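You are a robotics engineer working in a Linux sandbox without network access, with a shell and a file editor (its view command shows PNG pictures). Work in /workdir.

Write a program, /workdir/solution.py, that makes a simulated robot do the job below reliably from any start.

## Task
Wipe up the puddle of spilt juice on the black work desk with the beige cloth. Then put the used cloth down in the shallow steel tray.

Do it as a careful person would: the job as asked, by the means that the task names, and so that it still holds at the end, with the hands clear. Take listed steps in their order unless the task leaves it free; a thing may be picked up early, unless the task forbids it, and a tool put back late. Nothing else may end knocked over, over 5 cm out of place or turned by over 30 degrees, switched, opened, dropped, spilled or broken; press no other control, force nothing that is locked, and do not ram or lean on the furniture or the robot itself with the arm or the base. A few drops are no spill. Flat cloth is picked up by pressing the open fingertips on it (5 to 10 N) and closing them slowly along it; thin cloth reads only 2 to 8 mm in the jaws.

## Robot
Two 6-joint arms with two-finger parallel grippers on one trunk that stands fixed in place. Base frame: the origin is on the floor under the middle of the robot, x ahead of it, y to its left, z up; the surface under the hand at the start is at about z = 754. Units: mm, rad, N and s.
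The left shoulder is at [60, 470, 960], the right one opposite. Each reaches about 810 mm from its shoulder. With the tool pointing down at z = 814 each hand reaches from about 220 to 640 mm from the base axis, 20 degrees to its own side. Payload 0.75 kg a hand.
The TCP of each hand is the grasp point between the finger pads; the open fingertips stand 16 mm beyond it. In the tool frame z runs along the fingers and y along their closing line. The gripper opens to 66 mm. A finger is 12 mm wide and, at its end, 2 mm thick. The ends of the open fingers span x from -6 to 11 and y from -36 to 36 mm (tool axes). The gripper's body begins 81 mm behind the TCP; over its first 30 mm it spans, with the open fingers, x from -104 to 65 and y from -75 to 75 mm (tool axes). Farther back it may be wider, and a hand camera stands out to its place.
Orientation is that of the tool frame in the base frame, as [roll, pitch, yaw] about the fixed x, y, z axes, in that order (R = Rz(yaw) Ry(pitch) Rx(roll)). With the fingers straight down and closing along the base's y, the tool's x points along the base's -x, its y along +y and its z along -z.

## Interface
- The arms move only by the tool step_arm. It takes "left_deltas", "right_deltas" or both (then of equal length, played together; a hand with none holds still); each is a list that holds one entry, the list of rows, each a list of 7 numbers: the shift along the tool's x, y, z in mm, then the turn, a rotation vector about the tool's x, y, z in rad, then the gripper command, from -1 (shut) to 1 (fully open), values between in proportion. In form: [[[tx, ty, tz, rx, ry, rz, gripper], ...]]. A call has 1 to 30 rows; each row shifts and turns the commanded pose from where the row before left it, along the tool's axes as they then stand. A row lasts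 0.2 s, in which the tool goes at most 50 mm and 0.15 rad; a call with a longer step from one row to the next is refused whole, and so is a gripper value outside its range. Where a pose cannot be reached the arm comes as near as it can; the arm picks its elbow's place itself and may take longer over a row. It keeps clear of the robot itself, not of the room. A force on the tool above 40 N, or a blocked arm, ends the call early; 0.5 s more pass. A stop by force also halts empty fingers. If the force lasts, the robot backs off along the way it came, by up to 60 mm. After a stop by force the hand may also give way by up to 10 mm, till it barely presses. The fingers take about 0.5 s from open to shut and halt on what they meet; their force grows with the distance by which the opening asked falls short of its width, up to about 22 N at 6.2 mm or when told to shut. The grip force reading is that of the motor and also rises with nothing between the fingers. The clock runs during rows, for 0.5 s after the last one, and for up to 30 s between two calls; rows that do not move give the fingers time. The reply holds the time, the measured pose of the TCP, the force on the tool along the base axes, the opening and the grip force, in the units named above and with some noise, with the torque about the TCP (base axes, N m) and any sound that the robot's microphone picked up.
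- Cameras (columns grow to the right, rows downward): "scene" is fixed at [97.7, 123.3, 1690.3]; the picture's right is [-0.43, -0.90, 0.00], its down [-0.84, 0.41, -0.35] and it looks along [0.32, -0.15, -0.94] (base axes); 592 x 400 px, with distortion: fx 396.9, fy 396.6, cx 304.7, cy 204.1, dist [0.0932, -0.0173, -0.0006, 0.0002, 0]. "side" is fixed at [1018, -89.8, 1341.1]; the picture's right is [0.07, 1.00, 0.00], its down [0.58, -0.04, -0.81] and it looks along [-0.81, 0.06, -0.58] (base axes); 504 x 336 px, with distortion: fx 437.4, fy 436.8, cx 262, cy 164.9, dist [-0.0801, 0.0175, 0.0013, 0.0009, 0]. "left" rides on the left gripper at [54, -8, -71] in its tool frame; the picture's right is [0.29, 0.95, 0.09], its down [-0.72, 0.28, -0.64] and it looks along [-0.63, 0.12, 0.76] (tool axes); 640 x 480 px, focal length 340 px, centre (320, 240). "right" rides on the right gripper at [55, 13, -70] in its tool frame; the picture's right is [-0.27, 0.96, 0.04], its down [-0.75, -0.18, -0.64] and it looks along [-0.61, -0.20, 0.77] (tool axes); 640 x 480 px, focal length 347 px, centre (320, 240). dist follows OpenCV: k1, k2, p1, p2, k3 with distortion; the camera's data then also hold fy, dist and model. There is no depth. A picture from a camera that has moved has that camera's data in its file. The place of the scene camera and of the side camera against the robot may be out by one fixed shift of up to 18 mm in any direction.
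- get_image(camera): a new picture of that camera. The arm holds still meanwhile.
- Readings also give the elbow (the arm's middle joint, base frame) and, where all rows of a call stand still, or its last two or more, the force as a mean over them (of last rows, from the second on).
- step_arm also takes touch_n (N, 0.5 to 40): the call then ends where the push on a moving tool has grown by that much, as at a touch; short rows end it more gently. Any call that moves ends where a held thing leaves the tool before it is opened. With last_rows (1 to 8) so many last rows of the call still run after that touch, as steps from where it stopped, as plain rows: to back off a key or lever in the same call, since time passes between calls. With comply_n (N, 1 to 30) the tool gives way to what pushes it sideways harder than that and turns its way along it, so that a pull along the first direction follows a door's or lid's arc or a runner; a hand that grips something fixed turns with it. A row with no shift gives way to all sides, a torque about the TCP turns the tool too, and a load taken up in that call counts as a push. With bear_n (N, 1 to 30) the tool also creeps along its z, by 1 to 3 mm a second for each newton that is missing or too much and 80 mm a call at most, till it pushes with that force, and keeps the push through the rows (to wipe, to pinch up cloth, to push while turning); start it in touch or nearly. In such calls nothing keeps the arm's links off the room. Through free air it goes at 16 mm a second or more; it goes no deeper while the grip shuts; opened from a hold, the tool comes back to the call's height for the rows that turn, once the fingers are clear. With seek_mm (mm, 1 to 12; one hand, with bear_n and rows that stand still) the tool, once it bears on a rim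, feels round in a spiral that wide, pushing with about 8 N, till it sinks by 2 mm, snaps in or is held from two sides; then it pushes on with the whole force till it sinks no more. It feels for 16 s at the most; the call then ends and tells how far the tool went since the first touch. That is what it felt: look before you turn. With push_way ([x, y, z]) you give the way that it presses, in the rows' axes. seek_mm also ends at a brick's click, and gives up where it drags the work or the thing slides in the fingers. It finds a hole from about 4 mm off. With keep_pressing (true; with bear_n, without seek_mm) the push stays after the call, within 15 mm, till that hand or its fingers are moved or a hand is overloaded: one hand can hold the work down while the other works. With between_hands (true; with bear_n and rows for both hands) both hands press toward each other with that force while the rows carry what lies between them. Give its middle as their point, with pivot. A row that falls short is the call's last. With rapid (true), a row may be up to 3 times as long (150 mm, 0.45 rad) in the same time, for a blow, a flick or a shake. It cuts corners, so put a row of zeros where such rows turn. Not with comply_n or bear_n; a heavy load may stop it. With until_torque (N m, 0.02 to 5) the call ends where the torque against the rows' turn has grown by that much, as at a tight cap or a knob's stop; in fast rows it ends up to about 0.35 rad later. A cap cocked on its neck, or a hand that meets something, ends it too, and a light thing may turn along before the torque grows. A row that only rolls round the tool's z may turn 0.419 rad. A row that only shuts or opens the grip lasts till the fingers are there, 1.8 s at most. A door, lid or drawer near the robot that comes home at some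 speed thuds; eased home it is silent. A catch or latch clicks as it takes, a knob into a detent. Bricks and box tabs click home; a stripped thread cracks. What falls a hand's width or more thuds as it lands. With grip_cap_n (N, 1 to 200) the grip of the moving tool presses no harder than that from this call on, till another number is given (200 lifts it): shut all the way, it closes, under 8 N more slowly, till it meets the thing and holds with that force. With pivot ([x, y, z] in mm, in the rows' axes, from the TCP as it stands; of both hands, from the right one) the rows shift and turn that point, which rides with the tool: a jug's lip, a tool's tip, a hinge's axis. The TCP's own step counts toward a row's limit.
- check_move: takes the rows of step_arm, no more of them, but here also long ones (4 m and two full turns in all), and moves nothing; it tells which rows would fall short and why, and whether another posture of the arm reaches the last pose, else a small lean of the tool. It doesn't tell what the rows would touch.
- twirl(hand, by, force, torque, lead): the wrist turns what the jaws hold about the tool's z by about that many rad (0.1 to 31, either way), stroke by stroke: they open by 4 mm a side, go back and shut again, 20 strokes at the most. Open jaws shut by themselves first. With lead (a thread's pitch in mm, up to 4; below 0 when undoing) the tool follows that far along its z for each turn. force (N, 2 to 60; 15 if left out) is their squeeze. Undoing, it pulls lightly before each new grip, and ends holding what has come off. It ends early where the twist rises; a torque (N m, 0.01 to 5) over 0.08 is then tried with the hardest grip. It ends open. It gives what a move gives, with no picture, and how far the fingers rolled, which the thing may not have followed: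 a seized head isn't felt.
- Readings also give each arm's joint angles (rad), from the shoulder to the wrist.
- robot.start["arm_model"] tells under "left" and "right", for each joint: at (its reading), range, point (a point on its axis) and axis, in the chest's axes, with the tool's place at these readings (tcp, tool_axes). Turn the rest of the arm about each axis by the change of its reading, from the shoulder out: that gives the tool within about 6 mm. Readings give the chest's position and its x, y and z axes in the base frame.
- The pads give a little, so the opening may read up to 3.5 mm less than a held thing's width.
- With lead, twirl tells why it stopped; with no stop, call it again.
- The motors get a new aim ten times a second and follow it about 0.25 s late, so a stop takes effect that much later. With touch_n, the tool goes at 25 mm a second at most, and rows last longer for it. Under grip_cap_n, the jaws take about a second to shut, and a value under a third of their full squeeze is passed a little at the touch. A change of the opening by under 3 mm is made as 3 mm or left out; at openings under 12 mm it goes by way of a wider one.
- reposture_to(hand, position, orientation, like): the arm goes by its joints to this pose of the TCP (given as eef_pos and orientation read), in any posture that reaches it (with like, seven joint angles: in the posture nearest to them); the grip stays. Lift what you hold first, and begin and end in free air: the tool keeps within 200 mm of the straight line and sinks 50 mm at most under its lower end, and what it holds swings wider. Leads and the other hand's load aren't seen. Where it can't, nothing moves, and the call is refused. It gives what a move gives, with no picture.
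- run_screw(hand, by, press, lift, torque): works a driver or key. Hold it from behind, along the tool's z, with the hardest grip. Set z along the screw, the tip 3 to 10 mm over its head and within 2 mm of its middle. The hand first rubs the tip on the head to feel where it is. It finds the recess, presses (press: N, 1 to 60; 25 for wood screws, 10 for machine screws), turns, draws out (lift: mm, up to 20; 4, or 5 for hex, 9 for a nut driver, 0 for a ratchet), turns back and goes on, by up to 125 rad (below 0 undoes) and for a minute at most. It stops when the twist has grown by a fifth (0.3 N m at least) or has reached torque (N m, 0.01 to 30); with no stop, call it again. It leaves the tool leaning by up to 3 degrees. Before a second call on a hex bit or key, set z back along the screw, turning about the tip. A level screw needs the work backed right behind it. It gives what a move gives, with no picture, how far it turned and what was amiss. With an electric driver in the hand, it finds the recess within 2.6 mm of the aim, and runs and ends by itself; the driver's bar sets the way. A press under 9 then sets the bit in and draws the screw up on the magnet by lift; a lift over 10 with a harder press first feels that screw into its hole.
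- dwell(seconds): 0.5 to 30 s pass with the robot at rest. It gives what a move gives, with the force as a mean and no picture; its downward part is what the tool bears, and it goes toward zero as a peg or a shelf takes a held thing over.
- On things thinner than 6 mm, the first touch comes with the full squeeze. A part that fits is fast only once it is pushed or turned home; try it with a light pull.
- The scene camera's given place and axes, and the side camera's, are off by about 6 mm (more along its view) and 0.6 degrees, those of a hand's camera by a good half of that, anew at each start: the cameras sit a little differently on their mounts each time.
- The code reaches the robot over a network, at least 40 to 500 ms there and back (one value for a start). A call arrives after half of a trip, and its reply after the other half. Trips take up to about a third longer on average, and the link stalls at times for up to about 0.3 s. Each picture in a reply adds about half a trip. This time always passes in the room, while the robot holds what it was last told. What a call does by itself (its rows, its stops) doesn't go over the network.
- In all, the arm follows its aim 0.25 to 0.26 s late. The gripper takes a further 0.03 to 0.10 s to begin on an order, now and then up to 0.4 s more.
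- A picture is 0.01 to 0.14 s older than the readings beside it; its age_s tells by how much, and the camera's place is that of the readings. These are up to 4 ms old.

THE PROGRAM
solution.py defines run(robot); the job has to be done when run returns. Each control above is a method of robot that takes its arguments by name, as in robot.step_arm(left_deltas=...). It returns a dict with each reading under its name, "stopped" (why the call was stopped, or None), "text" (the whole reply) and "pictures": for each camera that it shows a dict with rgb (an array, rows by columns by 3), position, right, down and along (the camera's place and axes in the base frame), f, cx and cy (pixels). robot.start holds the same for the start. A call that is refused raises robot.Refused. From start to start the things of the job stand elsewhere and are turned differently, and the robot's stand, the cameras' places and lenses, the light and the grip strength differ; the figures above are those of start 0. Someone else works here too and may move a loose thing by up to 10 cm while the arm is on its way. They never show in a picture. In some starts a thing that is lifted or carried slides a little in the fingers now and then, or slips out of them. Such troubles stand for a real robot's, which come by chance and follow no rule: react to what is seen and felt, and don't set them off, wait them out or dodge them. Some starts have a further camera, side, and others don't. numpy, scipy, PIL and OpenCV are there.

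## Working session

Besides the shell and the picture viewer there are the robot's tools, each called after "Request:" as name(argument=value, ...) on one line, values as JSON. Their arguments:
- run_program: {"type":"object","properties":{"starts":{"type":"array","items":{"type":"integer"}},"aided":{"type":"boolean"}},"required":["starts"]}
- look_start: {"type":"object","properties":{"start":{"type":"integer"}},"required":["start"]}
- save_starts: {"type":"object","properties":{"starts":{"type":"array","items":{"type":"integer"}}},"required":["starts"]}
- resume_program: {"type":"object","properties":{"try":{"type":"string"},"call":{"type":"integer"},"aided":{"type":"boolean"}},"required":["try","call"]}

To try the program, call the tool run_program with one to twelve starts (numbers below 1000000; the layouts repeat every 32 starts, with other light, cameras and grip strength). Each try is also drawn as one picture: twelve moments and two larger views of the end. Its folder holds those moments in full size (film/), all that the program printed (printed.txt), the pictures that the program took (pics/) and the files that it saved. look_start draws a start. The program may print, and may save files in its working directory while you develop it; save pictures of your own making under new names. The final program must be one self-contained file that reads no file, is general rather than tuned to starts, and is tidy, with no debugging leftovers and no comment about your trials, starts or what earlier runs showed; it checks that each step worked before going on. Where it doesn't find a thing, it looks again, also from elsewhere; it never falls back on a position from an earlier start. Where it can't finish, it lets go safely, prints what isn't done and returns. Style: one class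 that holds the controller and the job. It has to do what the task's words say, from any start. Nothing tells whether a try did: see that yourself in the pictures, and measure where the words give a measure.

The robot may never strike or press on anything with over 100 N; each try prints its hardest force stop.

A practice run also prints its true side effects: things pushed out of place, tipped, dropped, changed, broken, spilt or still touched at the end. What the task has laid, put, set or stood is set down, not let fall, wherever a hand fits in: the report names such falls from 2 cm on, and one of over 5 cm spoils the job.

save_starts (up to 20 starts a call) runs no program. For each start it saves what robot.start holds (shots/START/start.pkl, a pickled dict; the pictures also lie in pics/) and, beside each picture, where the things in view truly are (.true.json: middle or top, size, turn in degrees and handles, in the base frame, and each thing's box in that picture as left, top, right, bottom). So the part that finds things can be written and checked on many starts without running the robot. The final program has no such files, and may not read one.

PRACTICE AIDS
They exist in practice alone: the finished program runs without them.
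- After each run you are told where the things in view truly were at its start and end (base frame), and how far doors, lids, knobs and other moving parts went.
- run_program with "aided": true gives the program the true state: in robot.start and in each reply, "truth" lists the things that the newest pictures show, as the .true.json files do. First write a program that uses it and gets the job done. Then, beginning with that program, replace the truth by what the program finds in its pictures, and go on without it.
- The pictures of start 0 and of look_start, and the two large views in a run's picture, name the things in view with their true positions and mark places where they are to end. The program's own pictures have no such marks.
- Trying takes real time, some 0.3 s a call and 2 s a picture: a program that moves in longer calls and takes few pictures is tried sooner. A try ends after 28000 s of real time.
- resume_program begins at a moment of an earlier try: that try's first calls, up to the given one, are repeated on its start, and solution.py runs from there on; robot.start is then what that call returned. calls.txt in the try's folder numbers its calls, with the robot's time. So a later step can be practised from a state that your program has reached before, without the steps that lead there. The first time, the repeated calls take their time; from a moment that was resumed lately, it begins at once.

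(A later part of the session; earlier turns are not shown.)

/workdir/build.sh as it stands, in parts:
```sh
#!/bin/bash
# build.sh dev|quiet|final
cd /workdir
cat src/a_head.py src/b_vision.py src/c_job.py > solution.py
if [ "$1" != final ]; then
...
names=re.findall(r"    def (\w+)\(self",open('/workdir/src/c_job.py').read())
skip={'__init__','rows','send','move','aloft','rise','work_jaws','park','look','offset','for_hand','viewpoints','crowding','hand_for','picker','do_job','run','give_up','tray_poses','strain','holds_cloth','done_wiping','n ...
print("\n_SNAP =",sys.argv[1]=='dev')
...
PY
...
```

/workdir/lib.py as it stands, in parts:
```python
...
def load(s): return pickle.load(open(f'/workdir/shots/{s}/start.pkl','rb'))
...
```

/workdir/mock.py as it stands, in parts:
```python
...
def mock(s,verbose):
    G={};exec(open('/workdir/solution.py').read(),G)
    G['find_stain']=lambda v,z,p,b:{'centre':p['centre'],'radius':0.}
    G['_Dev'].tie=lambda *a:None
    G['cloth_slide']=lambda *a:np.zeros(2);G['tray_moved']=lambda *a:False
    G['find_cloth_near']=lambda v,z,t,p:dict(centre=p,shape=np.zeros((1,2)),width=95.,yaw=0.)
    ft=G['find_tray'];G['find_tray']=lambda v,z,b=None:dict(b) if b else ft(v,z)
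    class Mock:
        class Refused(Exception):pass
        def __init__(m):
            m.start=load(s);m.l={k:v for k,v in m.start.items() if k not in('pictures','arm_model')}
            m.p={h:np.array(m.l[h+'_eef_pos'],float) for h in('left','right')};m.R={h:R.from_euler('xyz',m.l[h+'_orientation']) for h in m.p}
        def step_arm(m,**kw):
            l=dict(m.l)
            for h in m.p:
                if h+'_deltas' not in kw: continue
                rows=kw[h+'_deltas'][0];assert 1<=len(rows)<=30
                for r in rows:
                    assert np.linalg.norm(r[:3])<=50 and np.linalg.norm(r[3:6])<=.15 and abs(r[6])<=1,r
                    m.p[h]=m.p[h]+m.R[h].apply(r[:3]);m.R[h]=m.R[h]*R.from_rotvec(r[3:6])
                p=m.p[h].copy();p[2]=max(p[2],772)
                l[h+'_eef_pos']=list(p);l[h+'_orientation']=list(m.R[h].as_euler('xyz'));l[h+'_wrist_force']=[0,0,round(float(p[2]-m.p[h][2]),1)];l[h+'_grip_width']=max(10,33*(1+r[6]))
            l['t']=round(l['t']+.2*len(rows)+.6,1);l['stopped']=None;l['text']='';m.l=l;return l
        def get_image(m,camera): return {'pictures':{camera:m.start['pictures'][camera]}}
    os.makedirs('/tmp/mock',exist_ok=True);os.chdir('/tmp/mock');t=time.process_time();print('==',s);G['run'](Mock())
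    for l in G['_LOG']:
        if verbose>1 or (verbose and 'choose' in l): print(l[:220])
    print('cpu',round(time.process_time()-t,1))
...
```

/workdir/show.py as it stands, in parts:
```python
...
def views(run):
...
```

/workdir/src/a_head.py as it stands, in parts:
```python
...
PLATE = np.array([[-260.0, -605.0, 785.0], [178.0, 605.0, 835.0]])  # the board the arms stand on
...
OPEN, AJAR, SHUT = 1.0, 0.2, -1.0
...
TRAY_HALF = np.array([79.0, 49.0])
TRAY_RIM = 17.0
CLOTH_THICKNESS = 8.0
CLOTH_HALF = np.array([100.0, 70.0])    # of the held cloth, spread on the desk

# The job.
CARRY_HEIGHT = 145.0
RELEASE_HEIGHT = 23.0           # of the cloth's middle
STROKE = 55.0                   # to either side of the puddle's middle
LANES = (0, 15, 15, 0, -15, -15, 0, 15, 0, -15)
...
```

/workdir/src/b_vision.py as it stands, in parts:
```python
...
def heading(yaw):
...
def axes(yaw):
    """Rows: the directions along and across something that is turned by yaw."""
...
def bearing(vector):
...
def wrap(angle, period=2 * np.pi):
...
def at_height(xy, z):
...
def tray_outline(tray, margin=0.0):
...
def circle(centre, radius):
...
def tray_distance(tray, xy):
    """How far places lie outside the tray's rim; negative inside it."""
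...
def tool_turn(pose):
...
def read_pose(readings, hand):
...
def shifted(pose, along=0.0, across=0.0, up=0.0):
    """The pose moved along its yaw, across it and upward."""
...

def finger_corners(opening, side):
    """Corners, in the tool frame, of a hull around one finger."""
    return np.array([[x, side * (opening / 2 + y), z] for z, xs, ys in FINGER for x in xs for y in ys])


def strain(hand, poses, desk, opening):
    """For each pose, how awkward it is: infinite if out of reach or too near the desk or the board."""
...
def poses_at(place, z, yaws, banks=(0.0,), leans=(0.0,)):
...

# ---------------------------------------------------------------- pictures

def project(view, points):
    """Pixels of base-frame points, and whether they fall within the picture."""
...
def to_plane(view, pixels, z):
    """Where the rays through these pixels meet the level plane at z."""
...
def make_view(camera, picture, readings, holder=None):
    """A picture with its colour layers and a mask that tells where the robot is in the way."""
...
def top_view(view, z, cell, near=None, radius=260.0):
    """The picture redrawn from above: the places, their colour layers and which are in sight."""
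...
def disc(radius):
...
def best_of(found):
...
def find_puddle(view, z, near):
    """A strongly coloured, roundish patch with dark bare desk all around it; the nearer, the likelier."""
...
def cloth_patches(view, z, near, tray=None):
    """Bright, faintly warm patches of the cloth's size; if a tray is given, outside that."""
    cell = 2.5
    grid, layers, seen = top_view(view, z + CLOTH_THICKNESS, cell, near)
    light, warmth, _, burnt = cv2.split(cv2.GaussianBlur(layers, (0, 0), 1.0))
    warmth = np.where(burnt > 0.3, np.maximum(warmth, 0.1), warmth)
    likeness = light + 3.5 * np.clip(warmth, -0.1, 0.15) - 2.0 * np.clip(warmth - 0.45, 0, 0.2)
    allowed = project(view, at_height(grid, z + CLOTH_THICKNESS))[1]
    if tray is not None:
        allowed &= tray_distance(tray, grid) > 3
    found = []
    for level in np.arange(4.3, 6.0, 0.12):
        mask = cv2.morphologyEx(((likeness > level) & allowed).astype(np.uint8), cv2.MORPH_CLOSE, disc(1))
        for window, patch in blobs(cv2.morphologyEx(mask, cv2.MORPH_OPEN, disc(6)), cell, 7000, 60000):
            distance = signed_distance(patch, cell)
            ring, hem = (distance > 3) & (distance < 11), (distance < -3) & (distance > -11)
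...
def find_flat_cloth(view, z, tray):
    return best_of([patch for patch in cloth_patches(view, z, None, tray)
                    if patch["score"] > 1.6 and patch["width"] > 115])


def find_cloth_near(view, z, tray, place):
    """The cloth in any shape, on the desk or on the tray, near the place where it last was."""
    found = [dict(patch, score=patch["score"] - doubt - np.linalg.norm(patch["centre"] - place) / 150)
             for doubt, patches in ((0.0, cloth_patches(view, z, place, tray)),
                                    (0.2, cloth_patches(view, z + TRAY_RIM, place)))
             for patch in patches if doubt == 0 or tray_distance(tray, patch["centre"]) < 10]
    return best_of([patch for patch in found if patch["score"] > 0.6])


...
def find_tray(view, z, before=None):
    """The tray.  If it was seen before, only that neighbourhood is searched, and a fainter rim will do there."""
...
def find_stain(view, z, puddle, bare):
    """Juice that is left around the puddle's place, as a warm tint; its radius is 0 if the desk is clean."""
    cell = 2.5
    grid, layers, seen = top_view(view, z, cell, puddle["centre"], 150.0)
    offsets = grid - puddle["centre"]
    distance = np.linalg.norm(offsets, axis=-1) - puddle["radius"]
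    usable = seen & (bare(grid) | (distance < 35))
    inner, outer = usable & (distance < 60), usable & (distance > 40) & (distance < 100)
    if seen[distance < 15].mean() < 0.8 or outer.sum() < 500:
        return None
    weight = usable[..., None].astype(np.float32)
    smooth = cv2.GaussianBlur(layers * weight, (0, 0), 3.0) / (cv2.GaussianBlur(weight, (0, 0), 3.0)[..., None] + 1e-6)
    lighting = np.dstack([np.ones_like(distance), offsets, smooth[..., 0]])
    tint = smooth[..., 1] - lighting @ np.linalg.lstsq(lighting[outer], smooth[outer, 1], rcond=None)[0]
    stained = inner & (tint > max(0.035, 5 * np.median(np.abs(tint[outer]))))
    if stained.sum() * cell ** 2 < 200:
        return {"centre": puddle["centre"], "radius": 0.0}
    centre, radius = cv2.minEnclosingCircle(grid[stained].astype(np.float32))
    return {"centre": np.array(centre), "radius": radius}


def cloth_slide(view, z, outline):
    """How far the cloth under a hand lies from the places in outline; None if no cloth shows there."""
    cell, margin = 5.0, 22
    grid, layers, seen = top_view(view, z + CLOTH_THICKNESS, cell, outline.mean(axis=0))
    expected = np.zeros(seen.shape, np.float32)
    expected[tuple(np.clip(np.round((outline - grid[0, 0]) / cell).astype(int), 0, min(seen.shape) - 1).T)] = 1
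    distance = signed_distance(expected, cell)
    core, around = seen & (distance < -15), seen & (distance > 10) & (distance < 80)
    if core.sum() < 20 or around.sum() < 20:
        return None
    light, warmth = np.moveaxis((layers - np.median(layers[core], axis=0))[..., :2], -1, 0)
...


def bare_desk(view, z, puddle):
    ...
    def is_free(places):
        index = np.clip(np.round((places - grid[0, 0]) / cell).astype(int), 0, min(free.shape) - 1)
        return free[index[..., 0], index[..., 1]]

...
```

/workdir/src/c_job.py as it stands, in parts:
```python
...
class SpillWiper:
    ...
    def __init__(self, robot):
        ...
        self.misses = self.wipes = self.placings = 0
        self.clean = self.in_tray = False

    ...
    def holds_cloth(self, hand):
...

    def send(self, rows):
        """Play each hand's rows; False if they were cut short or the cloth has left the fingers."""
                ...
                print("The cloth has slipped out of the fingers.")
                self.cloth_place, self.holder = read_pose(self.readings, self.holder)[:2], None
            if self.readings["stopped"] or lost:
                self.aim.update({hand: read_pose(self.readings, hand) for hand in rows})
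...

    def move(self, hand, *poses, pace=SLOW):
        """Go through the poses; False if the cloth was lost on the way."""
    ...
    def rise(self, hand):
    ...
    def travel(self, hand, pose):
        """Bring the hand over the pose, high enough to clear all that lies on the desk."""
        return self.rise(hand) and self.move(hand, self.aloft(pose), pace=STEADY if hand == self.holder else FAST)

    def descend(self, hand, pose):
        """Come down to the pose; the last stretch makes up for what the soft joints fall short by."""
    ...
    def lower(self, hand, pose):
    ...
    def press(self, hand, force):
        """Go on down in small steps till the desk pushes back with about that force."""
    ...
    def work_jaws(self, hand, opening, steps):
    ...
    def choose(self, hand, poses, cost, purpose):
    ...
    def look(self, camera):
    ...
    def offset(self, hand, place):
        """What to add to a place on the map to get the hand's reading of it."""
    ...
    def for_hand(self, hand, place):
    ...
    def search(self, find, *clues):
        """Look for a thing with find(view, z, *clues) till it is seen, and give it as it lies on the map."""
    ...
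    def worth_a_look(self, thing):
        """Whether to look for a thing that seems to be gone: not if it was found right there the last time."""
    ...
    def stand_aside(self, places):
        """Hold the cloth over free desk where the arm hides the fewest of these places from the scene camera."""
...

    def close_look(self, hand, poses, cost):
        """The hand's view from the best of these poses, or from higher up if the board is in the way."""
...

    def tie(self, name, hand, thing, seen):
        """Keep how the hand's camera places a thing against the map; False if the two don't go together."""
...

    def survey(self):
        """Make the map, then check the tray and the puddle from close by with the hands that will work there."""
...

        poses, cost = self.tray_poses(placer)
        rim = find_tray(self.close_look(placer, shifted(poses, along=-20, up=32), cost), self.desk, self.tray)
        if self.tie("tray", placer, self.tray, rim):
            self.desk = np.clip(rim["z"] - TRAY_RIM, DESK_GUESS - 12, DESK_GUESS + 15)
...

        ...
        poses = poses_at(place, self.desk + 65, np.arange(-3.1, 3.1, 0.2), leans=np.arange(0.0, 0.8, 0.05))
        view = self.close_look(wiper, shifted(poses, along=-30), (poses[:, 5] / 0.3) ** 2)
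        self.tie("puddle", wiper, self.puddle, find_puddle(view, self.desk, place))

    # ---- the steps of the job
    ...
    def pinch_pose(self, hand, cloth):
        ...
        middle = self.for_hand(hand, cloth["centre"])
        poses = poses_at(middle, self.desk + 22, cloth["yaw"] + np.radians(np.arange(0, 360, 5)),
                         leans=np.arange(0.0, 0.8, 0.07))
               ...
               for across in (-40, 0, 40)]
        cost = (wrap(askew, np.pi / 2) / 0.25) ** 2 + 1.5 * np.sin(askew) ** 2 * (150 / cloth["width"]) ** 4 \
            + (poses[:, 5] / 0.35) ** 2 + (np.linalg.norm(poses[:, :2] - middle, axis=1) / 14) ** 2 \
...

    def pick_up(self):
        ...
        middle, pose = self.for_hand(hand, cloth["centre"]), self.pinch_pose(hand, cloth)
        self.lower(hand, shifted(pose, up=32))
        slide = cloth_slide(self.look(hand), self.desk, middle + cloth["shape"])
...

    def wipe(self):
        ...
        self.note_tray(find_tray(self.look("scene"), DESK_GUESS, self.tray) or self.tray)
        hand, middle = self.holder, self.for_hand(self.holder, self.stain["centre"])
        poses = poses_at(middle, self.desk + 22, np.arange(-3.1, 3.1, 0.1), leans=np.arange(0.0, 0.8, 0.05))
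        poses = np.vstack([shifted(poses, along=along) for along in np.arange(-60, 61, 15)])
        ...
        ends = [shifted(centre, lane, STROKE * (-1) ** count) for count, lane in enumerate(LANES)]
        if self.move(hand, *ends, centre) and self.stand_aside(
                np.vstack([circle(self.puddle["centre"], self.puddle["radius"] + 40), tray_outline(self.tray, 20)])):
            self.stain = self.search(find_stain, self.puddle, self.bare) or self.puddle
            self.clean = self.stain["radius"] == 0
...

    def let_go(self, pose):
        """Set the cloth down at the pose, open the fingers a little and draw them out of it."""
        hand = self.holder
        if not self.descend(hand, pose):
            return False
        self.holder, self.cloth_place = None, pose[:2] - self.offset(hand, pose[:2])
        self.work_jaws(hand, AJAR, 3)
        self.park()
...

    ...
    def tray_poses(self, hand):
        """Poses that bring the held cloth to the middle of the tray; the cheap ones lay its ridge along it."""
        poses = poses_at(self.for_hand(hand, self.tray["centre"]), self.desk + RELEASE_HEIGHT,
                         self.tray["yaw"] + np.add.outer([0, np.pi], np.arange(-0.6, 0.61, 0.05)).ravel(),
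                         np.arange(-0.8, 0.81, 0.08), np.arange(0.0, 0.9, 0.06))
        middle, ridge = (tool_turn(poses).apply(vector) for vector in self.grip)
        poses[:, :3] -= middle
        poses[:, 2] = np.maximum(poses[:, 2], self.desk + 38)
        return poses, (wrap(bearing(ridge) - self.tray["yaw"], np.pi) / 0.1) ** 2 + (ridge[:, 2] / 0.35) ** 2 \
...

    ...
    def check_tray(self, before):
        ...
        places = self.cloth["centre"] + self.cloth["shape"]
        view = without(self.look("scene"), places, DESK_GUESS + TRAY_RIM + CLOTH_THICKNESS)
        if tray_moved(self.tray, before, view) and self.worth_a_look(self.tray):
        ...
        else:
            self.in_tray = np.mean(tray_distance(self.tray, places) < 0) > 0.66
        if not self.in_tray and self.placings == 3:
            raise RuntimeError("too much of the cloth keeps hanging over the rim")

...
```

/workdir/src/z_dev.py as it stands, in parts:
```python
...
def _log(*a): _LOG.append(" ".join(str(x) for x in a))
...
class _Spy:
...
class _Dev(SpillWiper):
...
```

View /workdir/view/b.png

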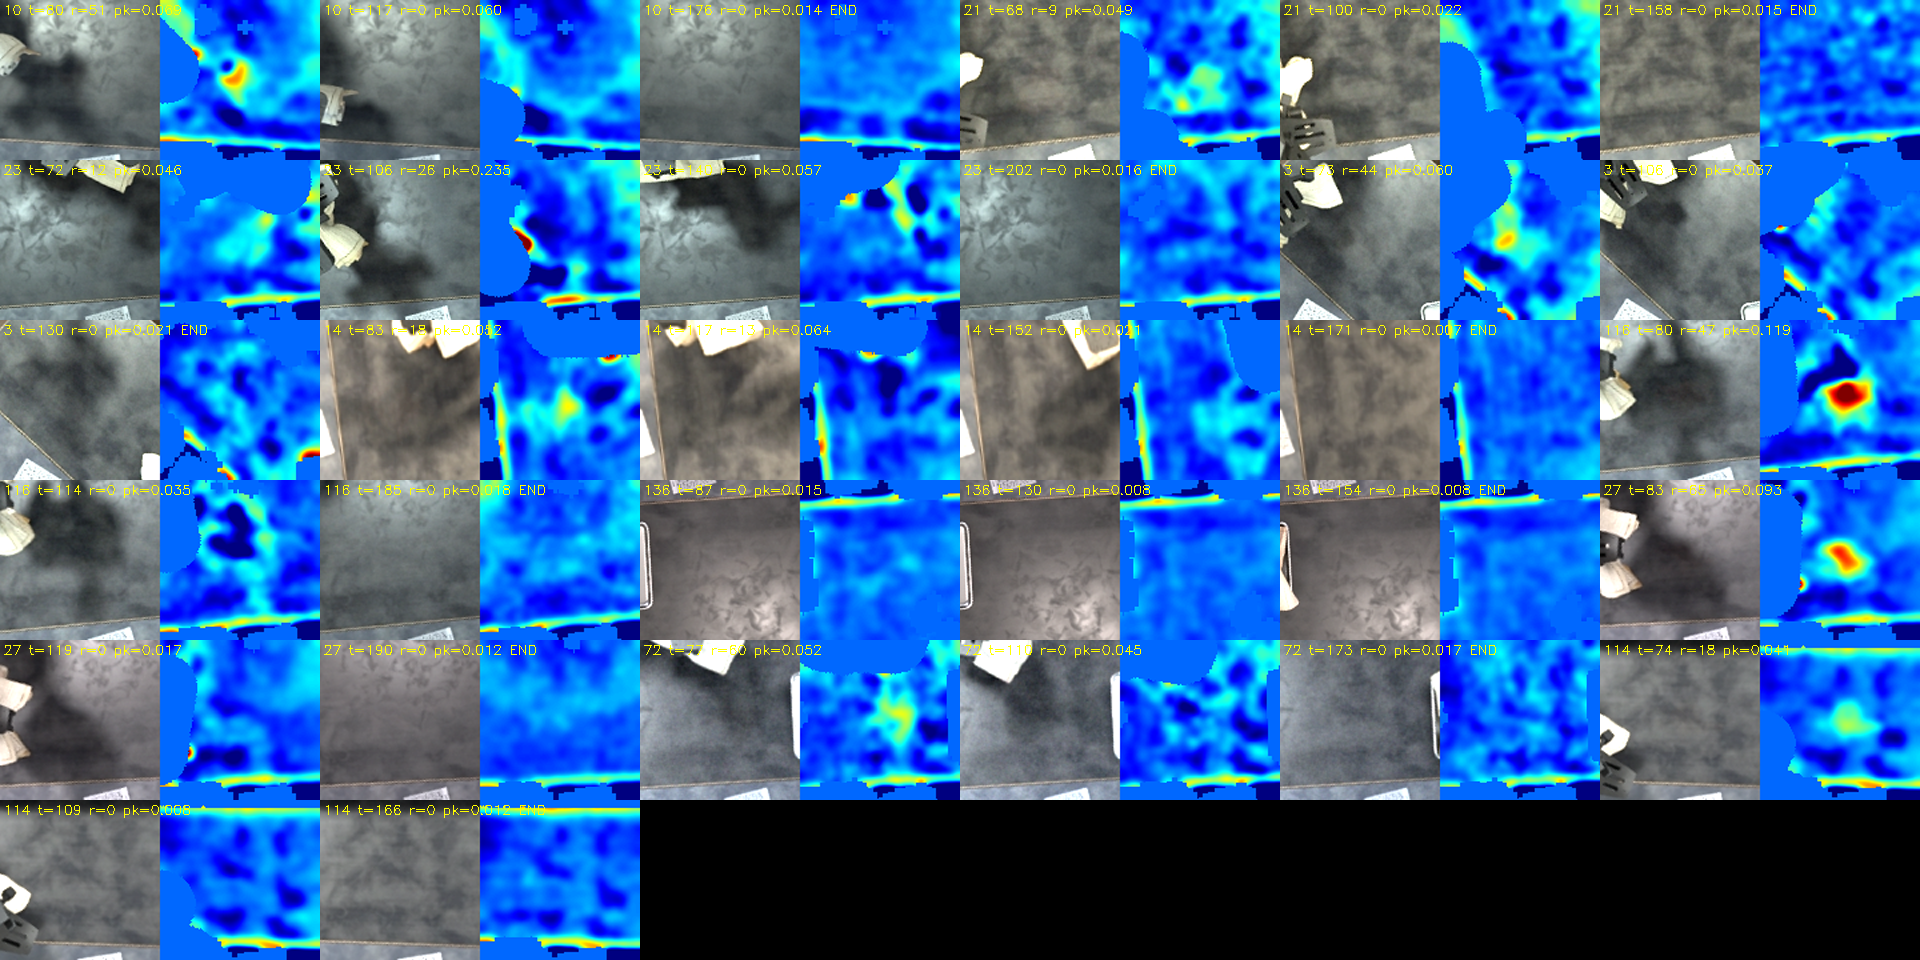

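View /workdir/view/a.png

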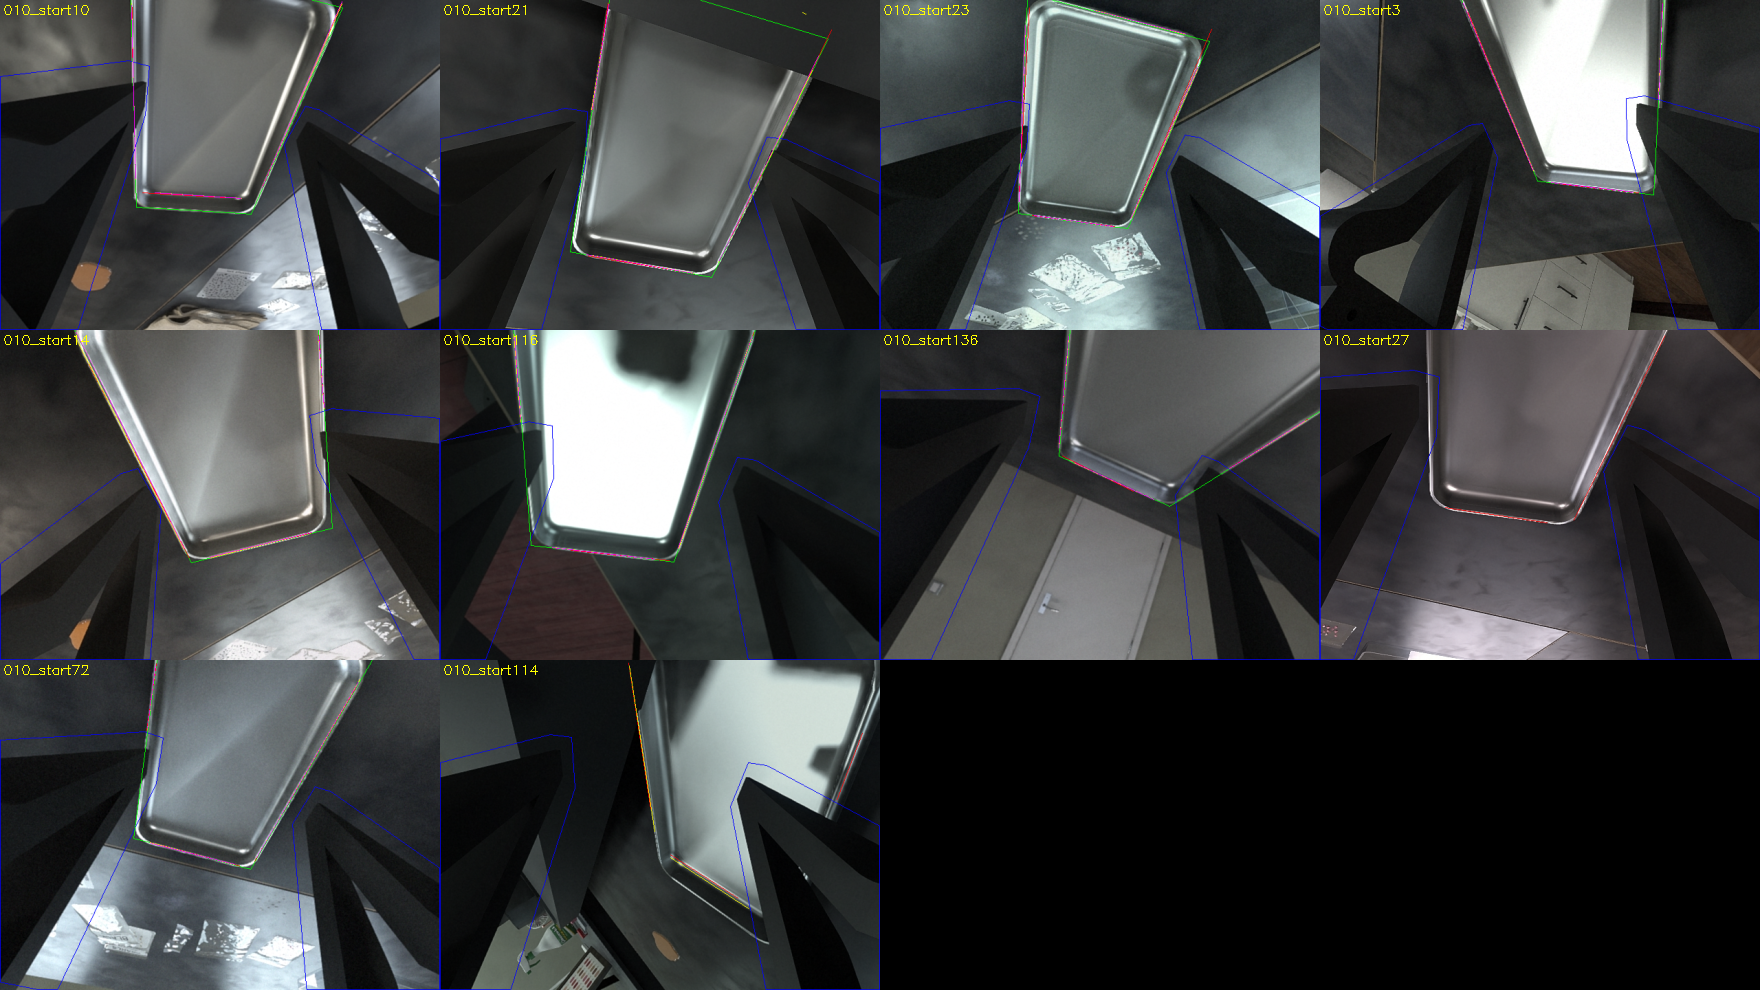

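```bash
cd /workdir && cat > t11.py <<'E'
import sys,re
from show import views,crop
exec(open('tv.py').read().split("if __name__")[0])
for run in sys.argv[1:]:
    VV=views(run)
    S=[V for V in VV if re.search('scene_pick_up-locate$',V['tag'])]
    if not S: continue
    S=S[-1];V=[V for V in VV if re.search('(left|right)_pick_up$',V['tag'])][-1]
    s=make_view('scene',S['picture'],S['readings']);v=make_view(V['camera'],V['picture'],V['readings'])
    c=find_cloth_near(s,750.,S['tray'],S['cloth_place']);T=S['truth']
    p=read_pose(V['readings'],V['camera']);A=axes(p[3])
    TT=[x['truth']['steel tool tray'] for x in VV if 'steel tool tray' in x['truth']][0]
    off=np.array(TT['centre'][:2])-S['tray']['centre'];d=TT['foot_top_z'][0]
    print(run,'score',round(c['score'],2),'w',round(c['width']),'top',T['beige cloth']['top_z']-d,'desk err',round(V['desk']-d),'true off',(A@(T['beige cloth']['centre'][:2]-p[:2])).round(),'cam',(s['position'][:2]-c['centre']).round())
    o='    '
    for h in (8,16,24,32):
        P=to_plane(s,project(s,at_height(c['centre']+c['shape'],758.))[0],750.+h)+off
        r=cloth_slide(v,d+h-8,P)
        o+=f" | h{h} map {(P.mean(0)-T['beige cloth']['centre'][:2]).round()} slide {None if r is None else (A@r).round()}"
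    print(o)
E
R="010_start10 010_start21 010_start23 010_start3 010_start14 010_start116 010_start136 010_start27 010_start72 010_start114"; python3 t11.py $R; python3 t8.py $R | grep -v "wipe-lower\|lay_down-let_go-travel\|wipe-stand" | cut -c1-75 | awk '/^010/{printf "\n%s",$0;next}{sub(/^ +/,"");gsub(/ +/," ");gsub(/put_in_tray/,"put");printf " | %s",$0}'; python3 show.py 'side_(pick_up-press|lay_down-snap)' 6 010_start10 010_start21 010_start23 010_start116 010_start27 010_start72
```

```text
010_start10 score 1.39 w 116 top 51.0 desk err 2 true off [-6. 10.] cam [206. 172.]
     | h8 map [-6. -8.] slide [ 22. -22.] | h16 map [-4. -7.] slide [ 13. -29.] | h24 map [-3. -5.] slide [ 11. -34.] | h32 map [-1. -4.] slide [-11. -22.]
010_start21 score 2.15 w 111 top 56.0 desk err 3 true off [ 2. -0.] cam [-236. -161.]
     | h8 map [1. 7.] slide [ 45. -10.] | h16 map [-1.  6.] slide [40. -8.] | h24 map [-3.  4.] slide [ 27. -13.] | h32 map [-5.  3.] slide [ 11. -11.]
010_start23 score 2.09 w 108 top 51.0 desk err 0 true off [-11.  -3.] cam [276.  96.]
     | h8 map [ 4. -1.] slide [32. -3.] | h16 map [6. 0.] slide [25. -5.] | h24 map [8. 1.] slide [ 7. -9.] | h32 map [11.  2.] slide [ -6. -14.]
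010_start116 score 2.26 w 137 top 51.0 desk err 2 true off [-2. -1.] cam [ 82. 223.]
     | h8 map [ 0. -3.] slide [56. -9.] | h16 map [ 1. -2.] slide [ 48. -16.] | h24 map [1. 0.] slide [ 39. -23.] | h32 map [2. 2.] slide [ 26. -28.]
010_start27 score 1.89 w 133 top 55.0 desk err 2 true off [0. 1.] cam [151. 390.]
     | h8 map [-2.  0.] slide [ 32. -11.] | h16 map [-1.  3.] slide [ 25. -18.] | h24 map [-0.  5.] slide [ 25. -25.] | h32 map [1. 7.] slide [  7. -28.]
010_start72 score 2.15 w 113 top 60.0 desk err 4 true off [6. 5.] cam [250. -39.]
     | h8 map [-4.  3.] slide [49. -2.] | h16 map [-1.  2.] slide [36. -6.] | h24 map [1. 2.] slide [ 38. -13.] | h32 map [4. 2.] slide [ 18. -20.]
010_start114 score 2.1 w 119 top 50.0 desk err 0 true off [4. 5.] cam [ 116. -206.]
     | h8 map [-5.  3.] slide [27. -0.] | h16 map [-5.  1.] slide [2. 5.] | h24 map [-4. -0.] slide [-7.  8.] | h32 map [-3. -2.] slide [-17.  12.]

010_start10 | pick_up-press z 780 [ 0. 13.] [ 0. 2. -18.] [[76,  | wipe-press z 785 [-0. 1.] [ -5. 3. -12.] [[67,  | wipe-press z 786 [-0. 1.] [ -6. 4. -13.] [[-87, | lay_down-travel z 904 [-0. -0.] [ -6. 2. -30.] [[-86, | lay_down-let_go-descend z 793 [-0. 0.] [ -6. 3. -18.] [[-87, | pick_up-press z 780 [-0. 5.] [-8. 12. -6.] [[71, 63]
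010_start21 | pick_up-press z 777 [ 0. 21.] [ 2. 1. -20.] [[81,  | wipe-press z 781 [0. 4.] [ -5. -2. -13.] [[63, 40 | wipe-press z 780 [-0. 1.] [ -6. -3. -11.] [[62,  | lay_down-travel z 895 [-0. -1.] [ -7. 3. -28.] [[-81, | lay_down-let_go-descend z 790 [-0. -0.] [ -5. 0. -18.] [[-86, | pick_up-press z 774 [0. 5.] [-1. 1. -2.] [[82, 33],  | put-travel z 899 [-0. 4.] [-5. -1. -4.] [[70, 31] | put-let_go-descend z 793 [-0. 3.] [-1. 1. -0.] [[74, 37]
010_start23 | pick_up-press z 767 [ 0. 21.] [ -3. 3. -16.] [[78,  | wipe-press z 772 [-0. 1.] [ -5. 4. -10.] [[73,  | wipe-press z 772 [0. 1.] [ -5. 5. -10.] [[72, -4 | wipe-press z 773 [-1. 1.] [ -2. -2. -11.] [[73,  | lay_down-travel z 892 [0. 8.] [ 5. 4. -25.] [[-68, - | lay_down-let_go-descend z 780 [-0. 9.] [ 5. -4. -14.] [[-71, | pick_up-press z 766 [0. 4.] [-13. -3. -2.] [[60, 47 | put-travel z 877 [-1. 2.] [-11. -2. -5.] [[54,  | put-let_go-descend z 782 [-0. 3.] [-11. -2. -2.] [[61, 
010_start3 | pick_up-press z 781 [1. 5.] [ -0. -5. -17.] [[78, -7 | wipe-press z 785 [0. 0.] [ -2. -4. -12.] [[77, -5 | wipe-press z 787 [1. 1.] [ -2. -5. -13.] [[67, 52 | put-travel z 901 [-22. 3.] [ 4. -3. -32.] [[-7
010_start14 | pick_up-press z 781 [ 0. 26.] [-15. -4. -16.] [[63,  | wipe-press z 784 [0. 1.] [-25. -1. -10.] [[58, 63 | wipe-press z 786 [0. 0.] [-25. -1. -13.] [[41, 50 | wipe-press z 786 [-0. 0.] [-16. 5. -12.] [[56,  | put-travel z 903 [ 4. 16.] [-10. 3. -48.] [[57,  | put-let_go-descend z 814 [ 5. 17.] [-10. 2. -28.] [[51, 
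010_start116 | pick_up-press z 774 [-0. 41.] [ 7. -5. -18.] [[81,  | wipe-press z 776 [0. 9.] [-5. -2. -8.] [[71, 69],  | wipe-press z 779 [0. 6.] [-7. -2. -9.] [[59, 52],  | lay_down-travel z 899 [-0. 8.] [-10. -1. -33.] [[-100 | lay_down-let_go-descend z 787 [-0. 9.] [ -9. -4. -14.] [[-99, | pick_up-press z 774 [ 0. 21.] [ 1. -1. -7.] [[87, 45] | put-travel z 890 [-1. 14.] [-1. -2. -9.] [[-71, 40 | put-let_go-descend z 800 [ 0. 14.] [ 1. -1. -9.] [[-69, 44
010_start136 | pick_up-press z 780 [0. 1.] [ 2. -2. -16.] [[-79, 6 | wipe-press z 785 [-0. 41.] [16. -6. -7.] [[-38, -7 | wipe-press z 787 [ 0. 42.] [15. -6. -8.] [[-46, -7
010_start27 | pick_up-press z 777 [ 1. 30.] [ 1. 3. -19.] [[75,  | wipe-press z 780 [0. 7.] [ -8. 2. -11.] [[63, 46 | wipe-press z 780 [0. 6.] [ -7. 3. -10.] [[62, 49 | lay_down-travel z 903 [-0. 8.] [ -7. 2. -32.] [[-95, | lay_down-let_go-descend z 790 [0. 9.] [ -6. -2. -18.] [[-90, - | pick_up-press z 773 [0. 5.] [-0. 3. -2.] [[90, 26],  | put-travel z 896 [0. 3.] [-2. -1. -6.] [[51, -54], | put-let_go-descend z 803 [-0. 4.] [-4. -4. -5.] [[48, -57
010_start72 | pick_up-press z 770 [ 0. 33.] [ 19. -3. -21.] [[92,  | wipe-press z 775 [-0. 12.] [ 1. 2. -15.] [[79,  | wipe-press z 773 [-1. 10.] [ 1. 0. -13.] [[78,  | lay_down-travel z 898 [-0. -0.] [ -8. 3. -38.] [[-89, | lay_down-let_go-descend z 781 [ 0. -0.] [ -6. 3. -17.] [[-89, | pick_up-press z 766 [ 0. 13.] [ 7. 5. -6.] [[84, 57] | put-travel z 883 [1. 9.] [ 8. 4. -8.] [[94, -20],
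010_start114 | pick_up-press z 777 [0. 9.] [ 0. 2. -16.] [[78, -7 | wipe-press z 780 [1. 1.] [-4. 5. -9.] [[72, -46], | wipe-press z 783 [0. 3.] [ -4. 7. -11.] [[77, 54 | lay_down-travel z 896 [ 1. -0.] [ 6. 0. -26.] [[-79, | lay_down-let_go-descend z 789 [ 0. -0.] [ 5. 2. -15.] [[-82, | pick_up-press z 775 [0. 5.] [ 4. 6. -2.] [[86, 49],  | put-travel z 891 [0. 2.] [ 2. -2. -8.] [[81, 34],  | put-let_go-descend z 797 [0. 3.] [ 2. -5. -4.] [[71, 41], 
```

View /workdir/view/a.png

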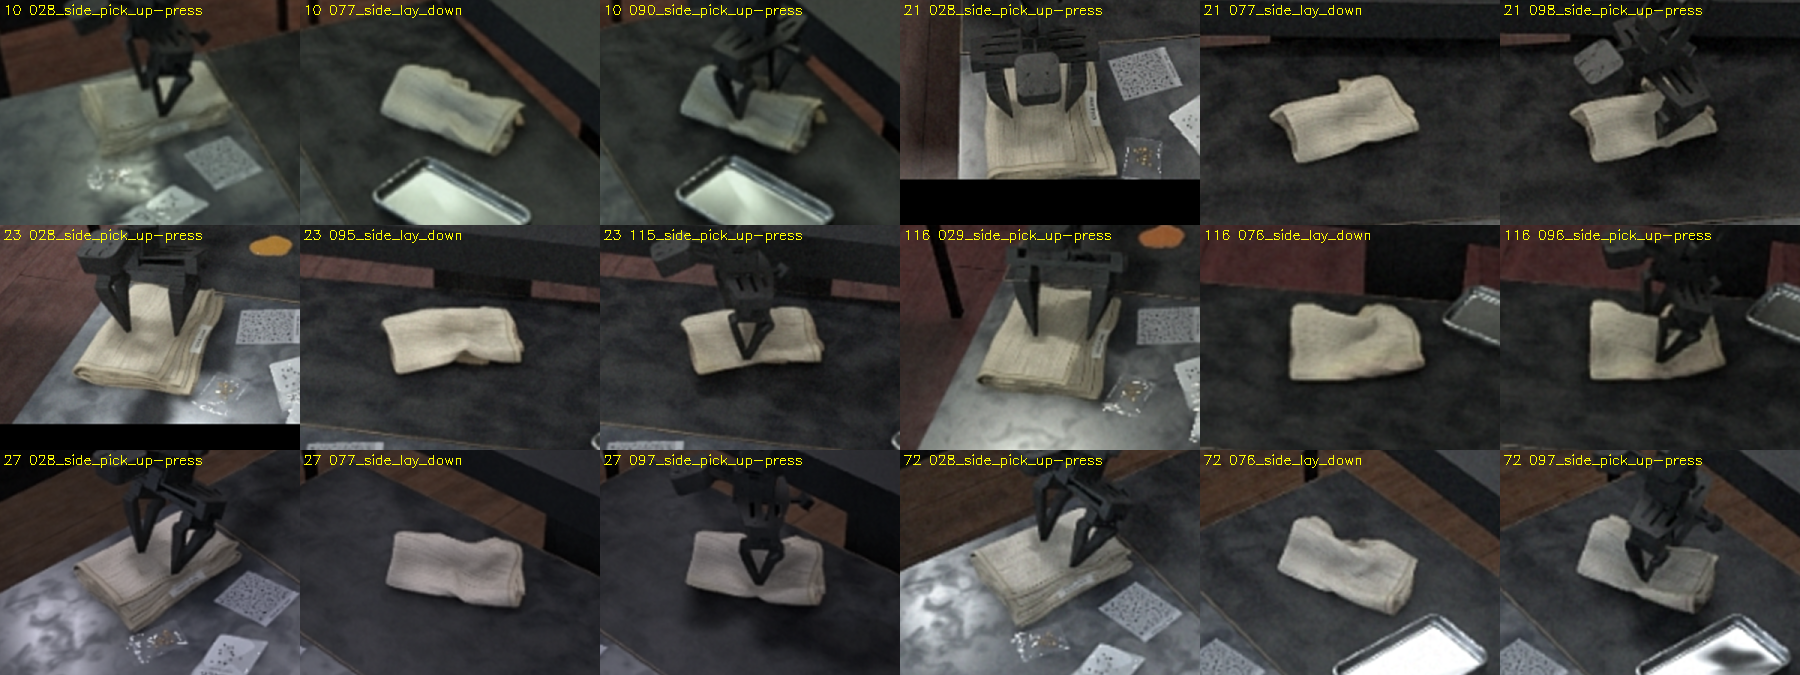

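```bash
cd /workdir && python3 - <<'E'
def rep(a,b,n=1):
    global s
    assert s.count(a)==1,(s.count(a),a)
    s=s.replace(a,b)
s=open('src/b_vision.py').read()
rep('''def finger_corners(''','''def shift_from_board(centre, tray_yaw, ridge_yaws):
    """How far, along and across the tray, the cloth must lie off its centre so as not to touch the board."""
    away = centre - np.clip(centre, *PLATE[:, :2])
    spread = 34 + np.abs(heading(ridge_yaws - bearing(away))) @ [52, 22]
    normal = heading(bearing(away) - tray_yaw)
    way = TRAY_HALF ** 2 * normal
    return np.outer(np.maximum(spread + 14 - np.linalg.norm(away), 0), way / (way @ normal))


def finger_corners(''')
rep('''    grid, layers, seen = top_view(view, z + CLOTH_THICKNESS, cell, near)
''','''    grid, layers, seen = top_view(view, z, cell, near)
''')
rep("allowed = project(view, at_height(grid, z + CLOTH_THICKNESS))[1]","allowed = project(view, at_height(grid, z))[1]")
rep("cloth_patches(view, z, None, tray)","cloth_patches(view, z + FLAT_CLOTH, None, tray)")
a=s.index('    found = [dict(patch, score=');b=s.index('    return best_of([patch for patch in found if patch["score"] > 0.6])')
s=s[:a]+'''    found = cloth_patches(view, z + BUNCHED_CLOTH, place, tray)
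    for patch in cloth_patches(view, z + BUNCHED_CLOTH, place):
        if tray_distance(tray, patch["centre"]) < 20:
            found.append(dict(patch, score=patch["score"] - 0.2))   # it may be no more than the tray's glare
    for patch in found:
        patch["score"] -= np.linalg.norm(patch["centre"] - place) / 150
'''+s[b:]
rep('''    usable = seen & (bare(grid) | (distance < 35))
''','''    usable = seen & (ndimage.binary_erosion(seen, disc(6), border_value=1) | (distance < 15)) \\
        & (bare(grid) | (distance < 35))
''')
rep('''    """How far the cloth under a hand lies from the places in outline; None if no cloth shows there."""''','''    """How far the cloth under a hand lies from these places of the plane z; None if no cloth shows there."""''')
rep("def cloth_slide(view, z, outline):","def cloth_slide(view, z, places):")
rep("top_view(view, z + CLOTH_THICKNESS, cell, outline.mean(axis=0))","top_view(view, z, cell, places.mean(axis=0))")
rep("np.round((outline - grid[0, 0])","np.round((places - grid[0, 0])")
open('src/b_vision.py','w').write(s)
s=open('src/a_head.py').read()
rep("CLOTH_THICKNESS = 8.0\n","FLAT_CLOTH, BUNCHED_CLOTH = 10.0, 22.0  # height of the outline that a camera sees\n")
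open('src/a_head.py','w').write(s)
s=open('src/c_job.py').read()
rep("        self.clean = self.in_tray = False","        self.bunched = self.clean = self.in_tray = False")
rep('''    def send(self, rows):''','''    def note_release(self):
        """Note that the cloth is out of the fingers, and where on the map it left them."""
        hand, self.holder = self.holder, None
        pose = read_pose(self.readings, hand)
        self.cloth_place = pose[:2] + tool_turn(pose).apply(self.grip[0])[:2] - self.offset(hand, pose[:2])

    def send(self, rows):''')
rep("                self.cloth_place, self.holder = read_pose(self.readings, self.holder)[:2], None\n","                self.note_release()\n")
rep("        self.holder, self.cloth_place = None, pose[:2] - self.offset(hand, pose[:2])\n","        self.note_release()\n")
a=s.index('    def close_look(');b=s.index('    def survey(')
s=s[:a]+'''    def inspect(self, name, hand, place, poses, cost, find, clue):
        """Look at a thing of the map from close by, and keep where the hand's camera places it."""
        for higher in (poses, shifted(poses, up=60)):
            if np.isfinite(self.strain(hand, higher)).any():
                self.lower(hand, self.choose(hand, higher, cost, "look"))
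                seen = find(self.look(hand), self.desk, clue)
                if seen is not None and np.linalg.norm(seen["centre"] - self.for_hand(hand, place)) < 42:
                    self.ties[name] = hand, place, seen["centre"] - place
                    return seen
        return None

'''+s[b:]
rep('''        rim = find_tray(self.close_look(placer, shifted(poses, along=-20, up=32), cost), self.desk, self.tray)
        if self.tie("tray", placer, self.tray, rim):''','''        rim = self.inspect("tray", placer, self.tray["centre"], shifted(poses, -32, up=50), cost, find_tray, self.tray)
        if rim is not None:''')
rep('''        view = self.close_look(wiper, shifted(poses, along=-30), (poses[:, 5] / 0.3) ** 2)
        self.tie("puddle", wiper, self.puddle, find_puddle(view, self.desk, place))
''','''        self.inspect("puddle", wiper, self.puddle["centre"], shifted(poses, -30), (poses[:, 5] / 0.3) ** 2,
                     find_puddle, place)
''')
rep('''1.5 * np.sin(askew) ** 2 * (150 / cloth["width"]) ** 4''','''(8 if self.bunched else 1.5) * np.sin(askew) ** 2''')
a=s.index('        self.lower(hand, shifted(pose, up=32))');b=s.index('        self.rise(hand)\n        self.misses')
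s=s[:a]+'''        height, tolerance, hang = (BUNCHED_CLOTH + 8, 42, 8) if self.bunched else (FLAT_CLOTH, 28, 32)
        self.lower(hand, shifted(pose, up=70))
        slide = cloth_slide(self.look(hand), self.desk + height, middle + cloth["shape"])
        if (slide is None or np.linalg.norm(slide) > tolerance) and self.worth_a_look(cloth):
            return
        self.descend(hand, shifted(pose, up=25))
        self.press(hand, 10.0 if self.misses else 7.0)
        touch = self.readings[hand + "_eef_pos"][2]
        self.work_jaws(hand, SHUT, 8)
        if self.holds_cloth(hand):
            if not self.bunched:
                self.desk = np.clip(touch - PINCH_HEIGHT, self.desk - 12, self.desk + 12)
            self.holder, self.bunched = hand, True
            self.grip = tool_turn(pose).inv().apply([at_height(0.9 * (middle - pose[:2]), -hang),
                                                     at_height(heading(pose[3]), 0.0)])
'''+s[b:]
s=s.replace("self.desk + 22,","self.desk + PINCH_HEIGHT,")
rep('''        hand, middle = self.holder, self.for_hand(self.holder, self.stain["centre"])
''','''        hand = self.holder
        middle = self.for_hand(hand, (self.puddle["centre"] + self.stain["centre"]) / 2)
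''')
rep('''        if self.move(hand, *ends, centre) and self.stand_aside(
                np.vstack([circle(self.puddle["centre"], self.puddle["radius"] + 40), tray_outline(self.tray, 20)])):
''','''        wiped = [circle(self.puddle["centre"], radius) for radius in (30, 80, 140)]
        if self.move(hand, *ends, centre) and self.stand_aside(np.vstack([*wiped, tray_outline(self.tray, 20)])):
''')
rep('''        poses = poses_at(self.for_hand(hand, self.tray["centre"]), self.desk + RELEASE_HEIGHT,
''','''        centre, yaw = self.for_hand(hand, self.tray["centre"]), self.tray["yaw"]
        poses = poses_at(centre, self.desk + RELEASE_HEIGHT,
''')
rep('''self.tray["yaw"] + np.add.outer''','''yaw + np.add.outer''')
rep('''        poses[:, :3] -= middle
''','''        shifts = shift_from_board(centre, yaw, bearing(ridge))
        poses[:, :3] += at_height(shifts @ axes(yaw), 0.0) - middle
''')
rep('''        return poses, (wrap(bearing(ridge) - self.tray["yaw"], np.pi) / 0.1) ** 2 + (ridge[:, 2] / 0.35) ** 2 \\
            + (poses[:, 4] / 0.35) ** 2 + (poses[:, 5] / 0.6) ** 2''','''        cost = (wrap(bearing(ridge) - yaw, np.pi) / 0.1) ** 2 + ((10 * shifts / TRAY_HALF) ** 2).sum(axis=1) \\
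            + (ridge[:, 2] / 0.35) ** 2 + (poses[:, 4] / 0.35) ** 2 + (poses[:, 5] / 0.6) ** 2
        return poses, cost''')
rep("DESK_GUESS + TRAY_RIM + CLOTH_THICKNESS","DESK_GUESS + BUNCHED_CLOTH")
rep('''            self.in_tray = np.mean(tray_distance(self.tray, places) < 0) > 0.66
''','''            as_aimed = np.linalg.norm(self.cloth["centre"] - self.cloth_place) < 18
            self.in_tray = np.mean(tray_distance(self.tray, places) < 0) > (0.55 if as_aimed else 0.7)
''')
open('src/c_job.py','w').write(s)
s=open('src/a_head.py').read()
rep("CARRY_HEIGHT = 145.0\n","CARRY_HEIGHT = 145.0\nPINCH_HEIGHT = 22.0             # of the TCP over the desk, with the fingertips pressed on the cloth\n")
open('src/a_head.py','w').write(s)
s=open('build.sh').read()
rep("'note_tray',","'note_tray','note_release',")
open('build.sh','w').write(s)
s=open('mock.py').read()
rep("G['_Dev'].tie=lambda *a:None","fp=G['find_puddle'];G['find_puddle']=lambda v,z,n:dict(centre=n) if v['on_hand'] else fp(v,z,n)")
open('mock.py','w').write(s)
E
cat > src/y_faults.py <<'E'


# ---- injected faults, chosen by the start's left hand position
_KEYS = KEYS_HERE
_run0 = run
def run(robot):
    p = np.array(robot.start["left_eef_pos"] + robot.start["right_eef_pos"]) if isinstance(robot.start["left_eef_pos"], list) else np.append(robot.start["left_eef_pos"], robot.start["right_eef_pos"])
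    c = np.array(robot.start["pictures"]["scene"]["position"])
    key, faults = min(_KEYS, key=lambda k: np.linalg.norm(np.array(k[0]) - c))
    faults = dict(faults) if np.linalg.norm(np.array(key) - c) < 2 else {}
    print("faults", faults)
    step0, pick0, let0, put0 = _Spy.step_arm, _Dev.pick_up, _Dev.let_go, _Dev.put_in_tray
    def step(s, **kw):
        j = s.job
        for f, where in (("slip_carry", ["wipe", "lower", "travel"]), ("slip_tray", ["put_in_tray", "travel"]), ("slip_wipe", ["wipe"]), ("slip_lift", ["pick_up"]), ("slip_aside", ["wipe", "stand_aside", "travel"])):
            if f in faults and j.holder and j.stack == where and j.holder + "_deltas" in kw:
                rows = np.array(kw[j.holder + "_deltas"][0])
                if f == "slip_aside" and j.readings[j.holder + "_eef_pos"][2] < j.desk + 80: continue
                n = max(1, min(22, int(len(rows) * faults.pop(f))))
                extra = np.zeros((8, 7)); extra[:, 6] = [0, 0, 0, 0, -1, -1, -1, -1]
                _log("  FAULT", f)
                return step0(s, **{j.holder + "_deltas": [np.vstack([rows[:n], extra]).tolist()]})
        return step0(s, **kw)
    def pick(self):
        if "cloth" in faults and self.cloth is not None:
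            self.cloth["centre"] = self.cloth["centre"] + faults.pop("cloth"); _log("  FAULT cloth")
        return pick0(self)
    def let(self, pose):
        if "place" in faults and "put_in_tray" in self.stack:
            pose = shifted(pose, *faults.pop("place")); _log("  FAULT place"); self.travel(self.holder, pose)
            r = let0(self, pose); self.cloth_place = self.tray["centre"]; return r
        return let0(self, pose)
    _Spy.step_arm, _Dev.pick_up, _Dev.let_go = step, pick, let
    _run0(robot)
E
cat > faults.py <<'E'
import sys
from lib import load
F=eval(sys.argv[1])
K=[(list(map(float,load(s)['pictures']['scene']['position'])),f) for s,f in F.items()]
open('/tmp/faults.py','w').write(open('src/y_faults.py').read().replace('KEYS_HERE',repr(K)))
E
python3 faults.py "{30:{'slip_carry':0.6},22:{'slip_tray':1.0},125:{'place':(10,45)},135:{'cloth':(-30,50),'slip_aside':0.7},1:{'slip_lift':0.8},2:{'slip_tray':0.8},5:{'place':(55,-15)},9:{'cloth':(-70,0),'place':(0,-35)}}"
./build.sh dev /tmp/faults.py && python3 mock.py 1 21 114 6 117 2>&1 | grep "^==\|^t \|reach the tray\|look ->\|Error\|line" | cut -c1-200 | head -40; python3 - <<'E'
from lib import load
print({s:'side' in load(s)['pictures'] for s in (30,22,125,135,1,2,5,9,117,114,6,21)})
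E
```

```text
1178 solution.py
== 21
t 138.2 steps ['survey', 'pick_up', 'wipe', 'wipe', 'lay_down', 'pick_up', 'put_in_tray']
  choose left <(16800, 6)> <(16800,)> look -> [244.11, 333.92, 854.84, -0.0, -0.08, 0.06]
  choose right <(496, 6)> <(496,)> look -> [342.42, -102.22, 815.0, 0.9, 0.0, 0.0]
  choose left <(16800, 6)> <(16800,)> reach the tray -> [277.55, 331.88, 788.0, -0.0, -0.08, 0.06]
== 114
t 147.0 steps ['survey', 'pick_up', 'wipe', 'wipe', 'lay_down', 'pick_up', 'put_in_tray']
  choose left <(16800, 6)> <(16800,)> look -> [250.49, 227.59, 855.0, -1.44, -0.0, 0.0]
  choose right <(496, 6)> <(496,)> look -> [294.3, -105.38, 815.0, 1.1, 0.0, 0.0]
  choose left <(16800, 6)> <(16800,)> reach the tray -> [254.8, 195.88, 788.0, -1.44, -0.0, 0.0]
== 6
t 138.2 steps ['survey', 'pick_up', 'wipe', 'wipe', 'lay_down', 'pick_up', 'put_in_tray']
  choose left <(16800, 6)> <(16800,)> look -> [261.96, 236.52, 855.0, 0.46, -0.0, 0.0]
  choose right <(496, 6)> <(496,)> look -> [377.86, -61.7, 815.0, 0.9, 0.0, 0.0]
  choose left <(16800, 6)> <(16800,)> reach the tray -> [290.68, 250.82, 788.0, 0.46, -0.0, 0.06]
== 117
t 140.8 steps ['survey', 'pick_up', 'wipe', 'wipe', 'lay_down', 'pick_up', 'put_in_tray']
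  choose left <(16800, 6)> <(16800,)> look -> [246.06, 343.44, 855.0, -0.0, -0.0, 0.0]
  choose right <(496, 6)> <(496,)> look -> [343.75, -89.03, 815.0, 0.9, 0.0, 0.0]
  choose left <(16800, 6)> <(16800,)> reach the tray -> [278.06, 343.36, 788.0, -0.0, -0.0, 0.0]
{30: True, 22: True, 125: True, 135: True, 1: True, 2: True, 5: True, 9: True, 117: True, 114: True, 6: True, 21: True}
```

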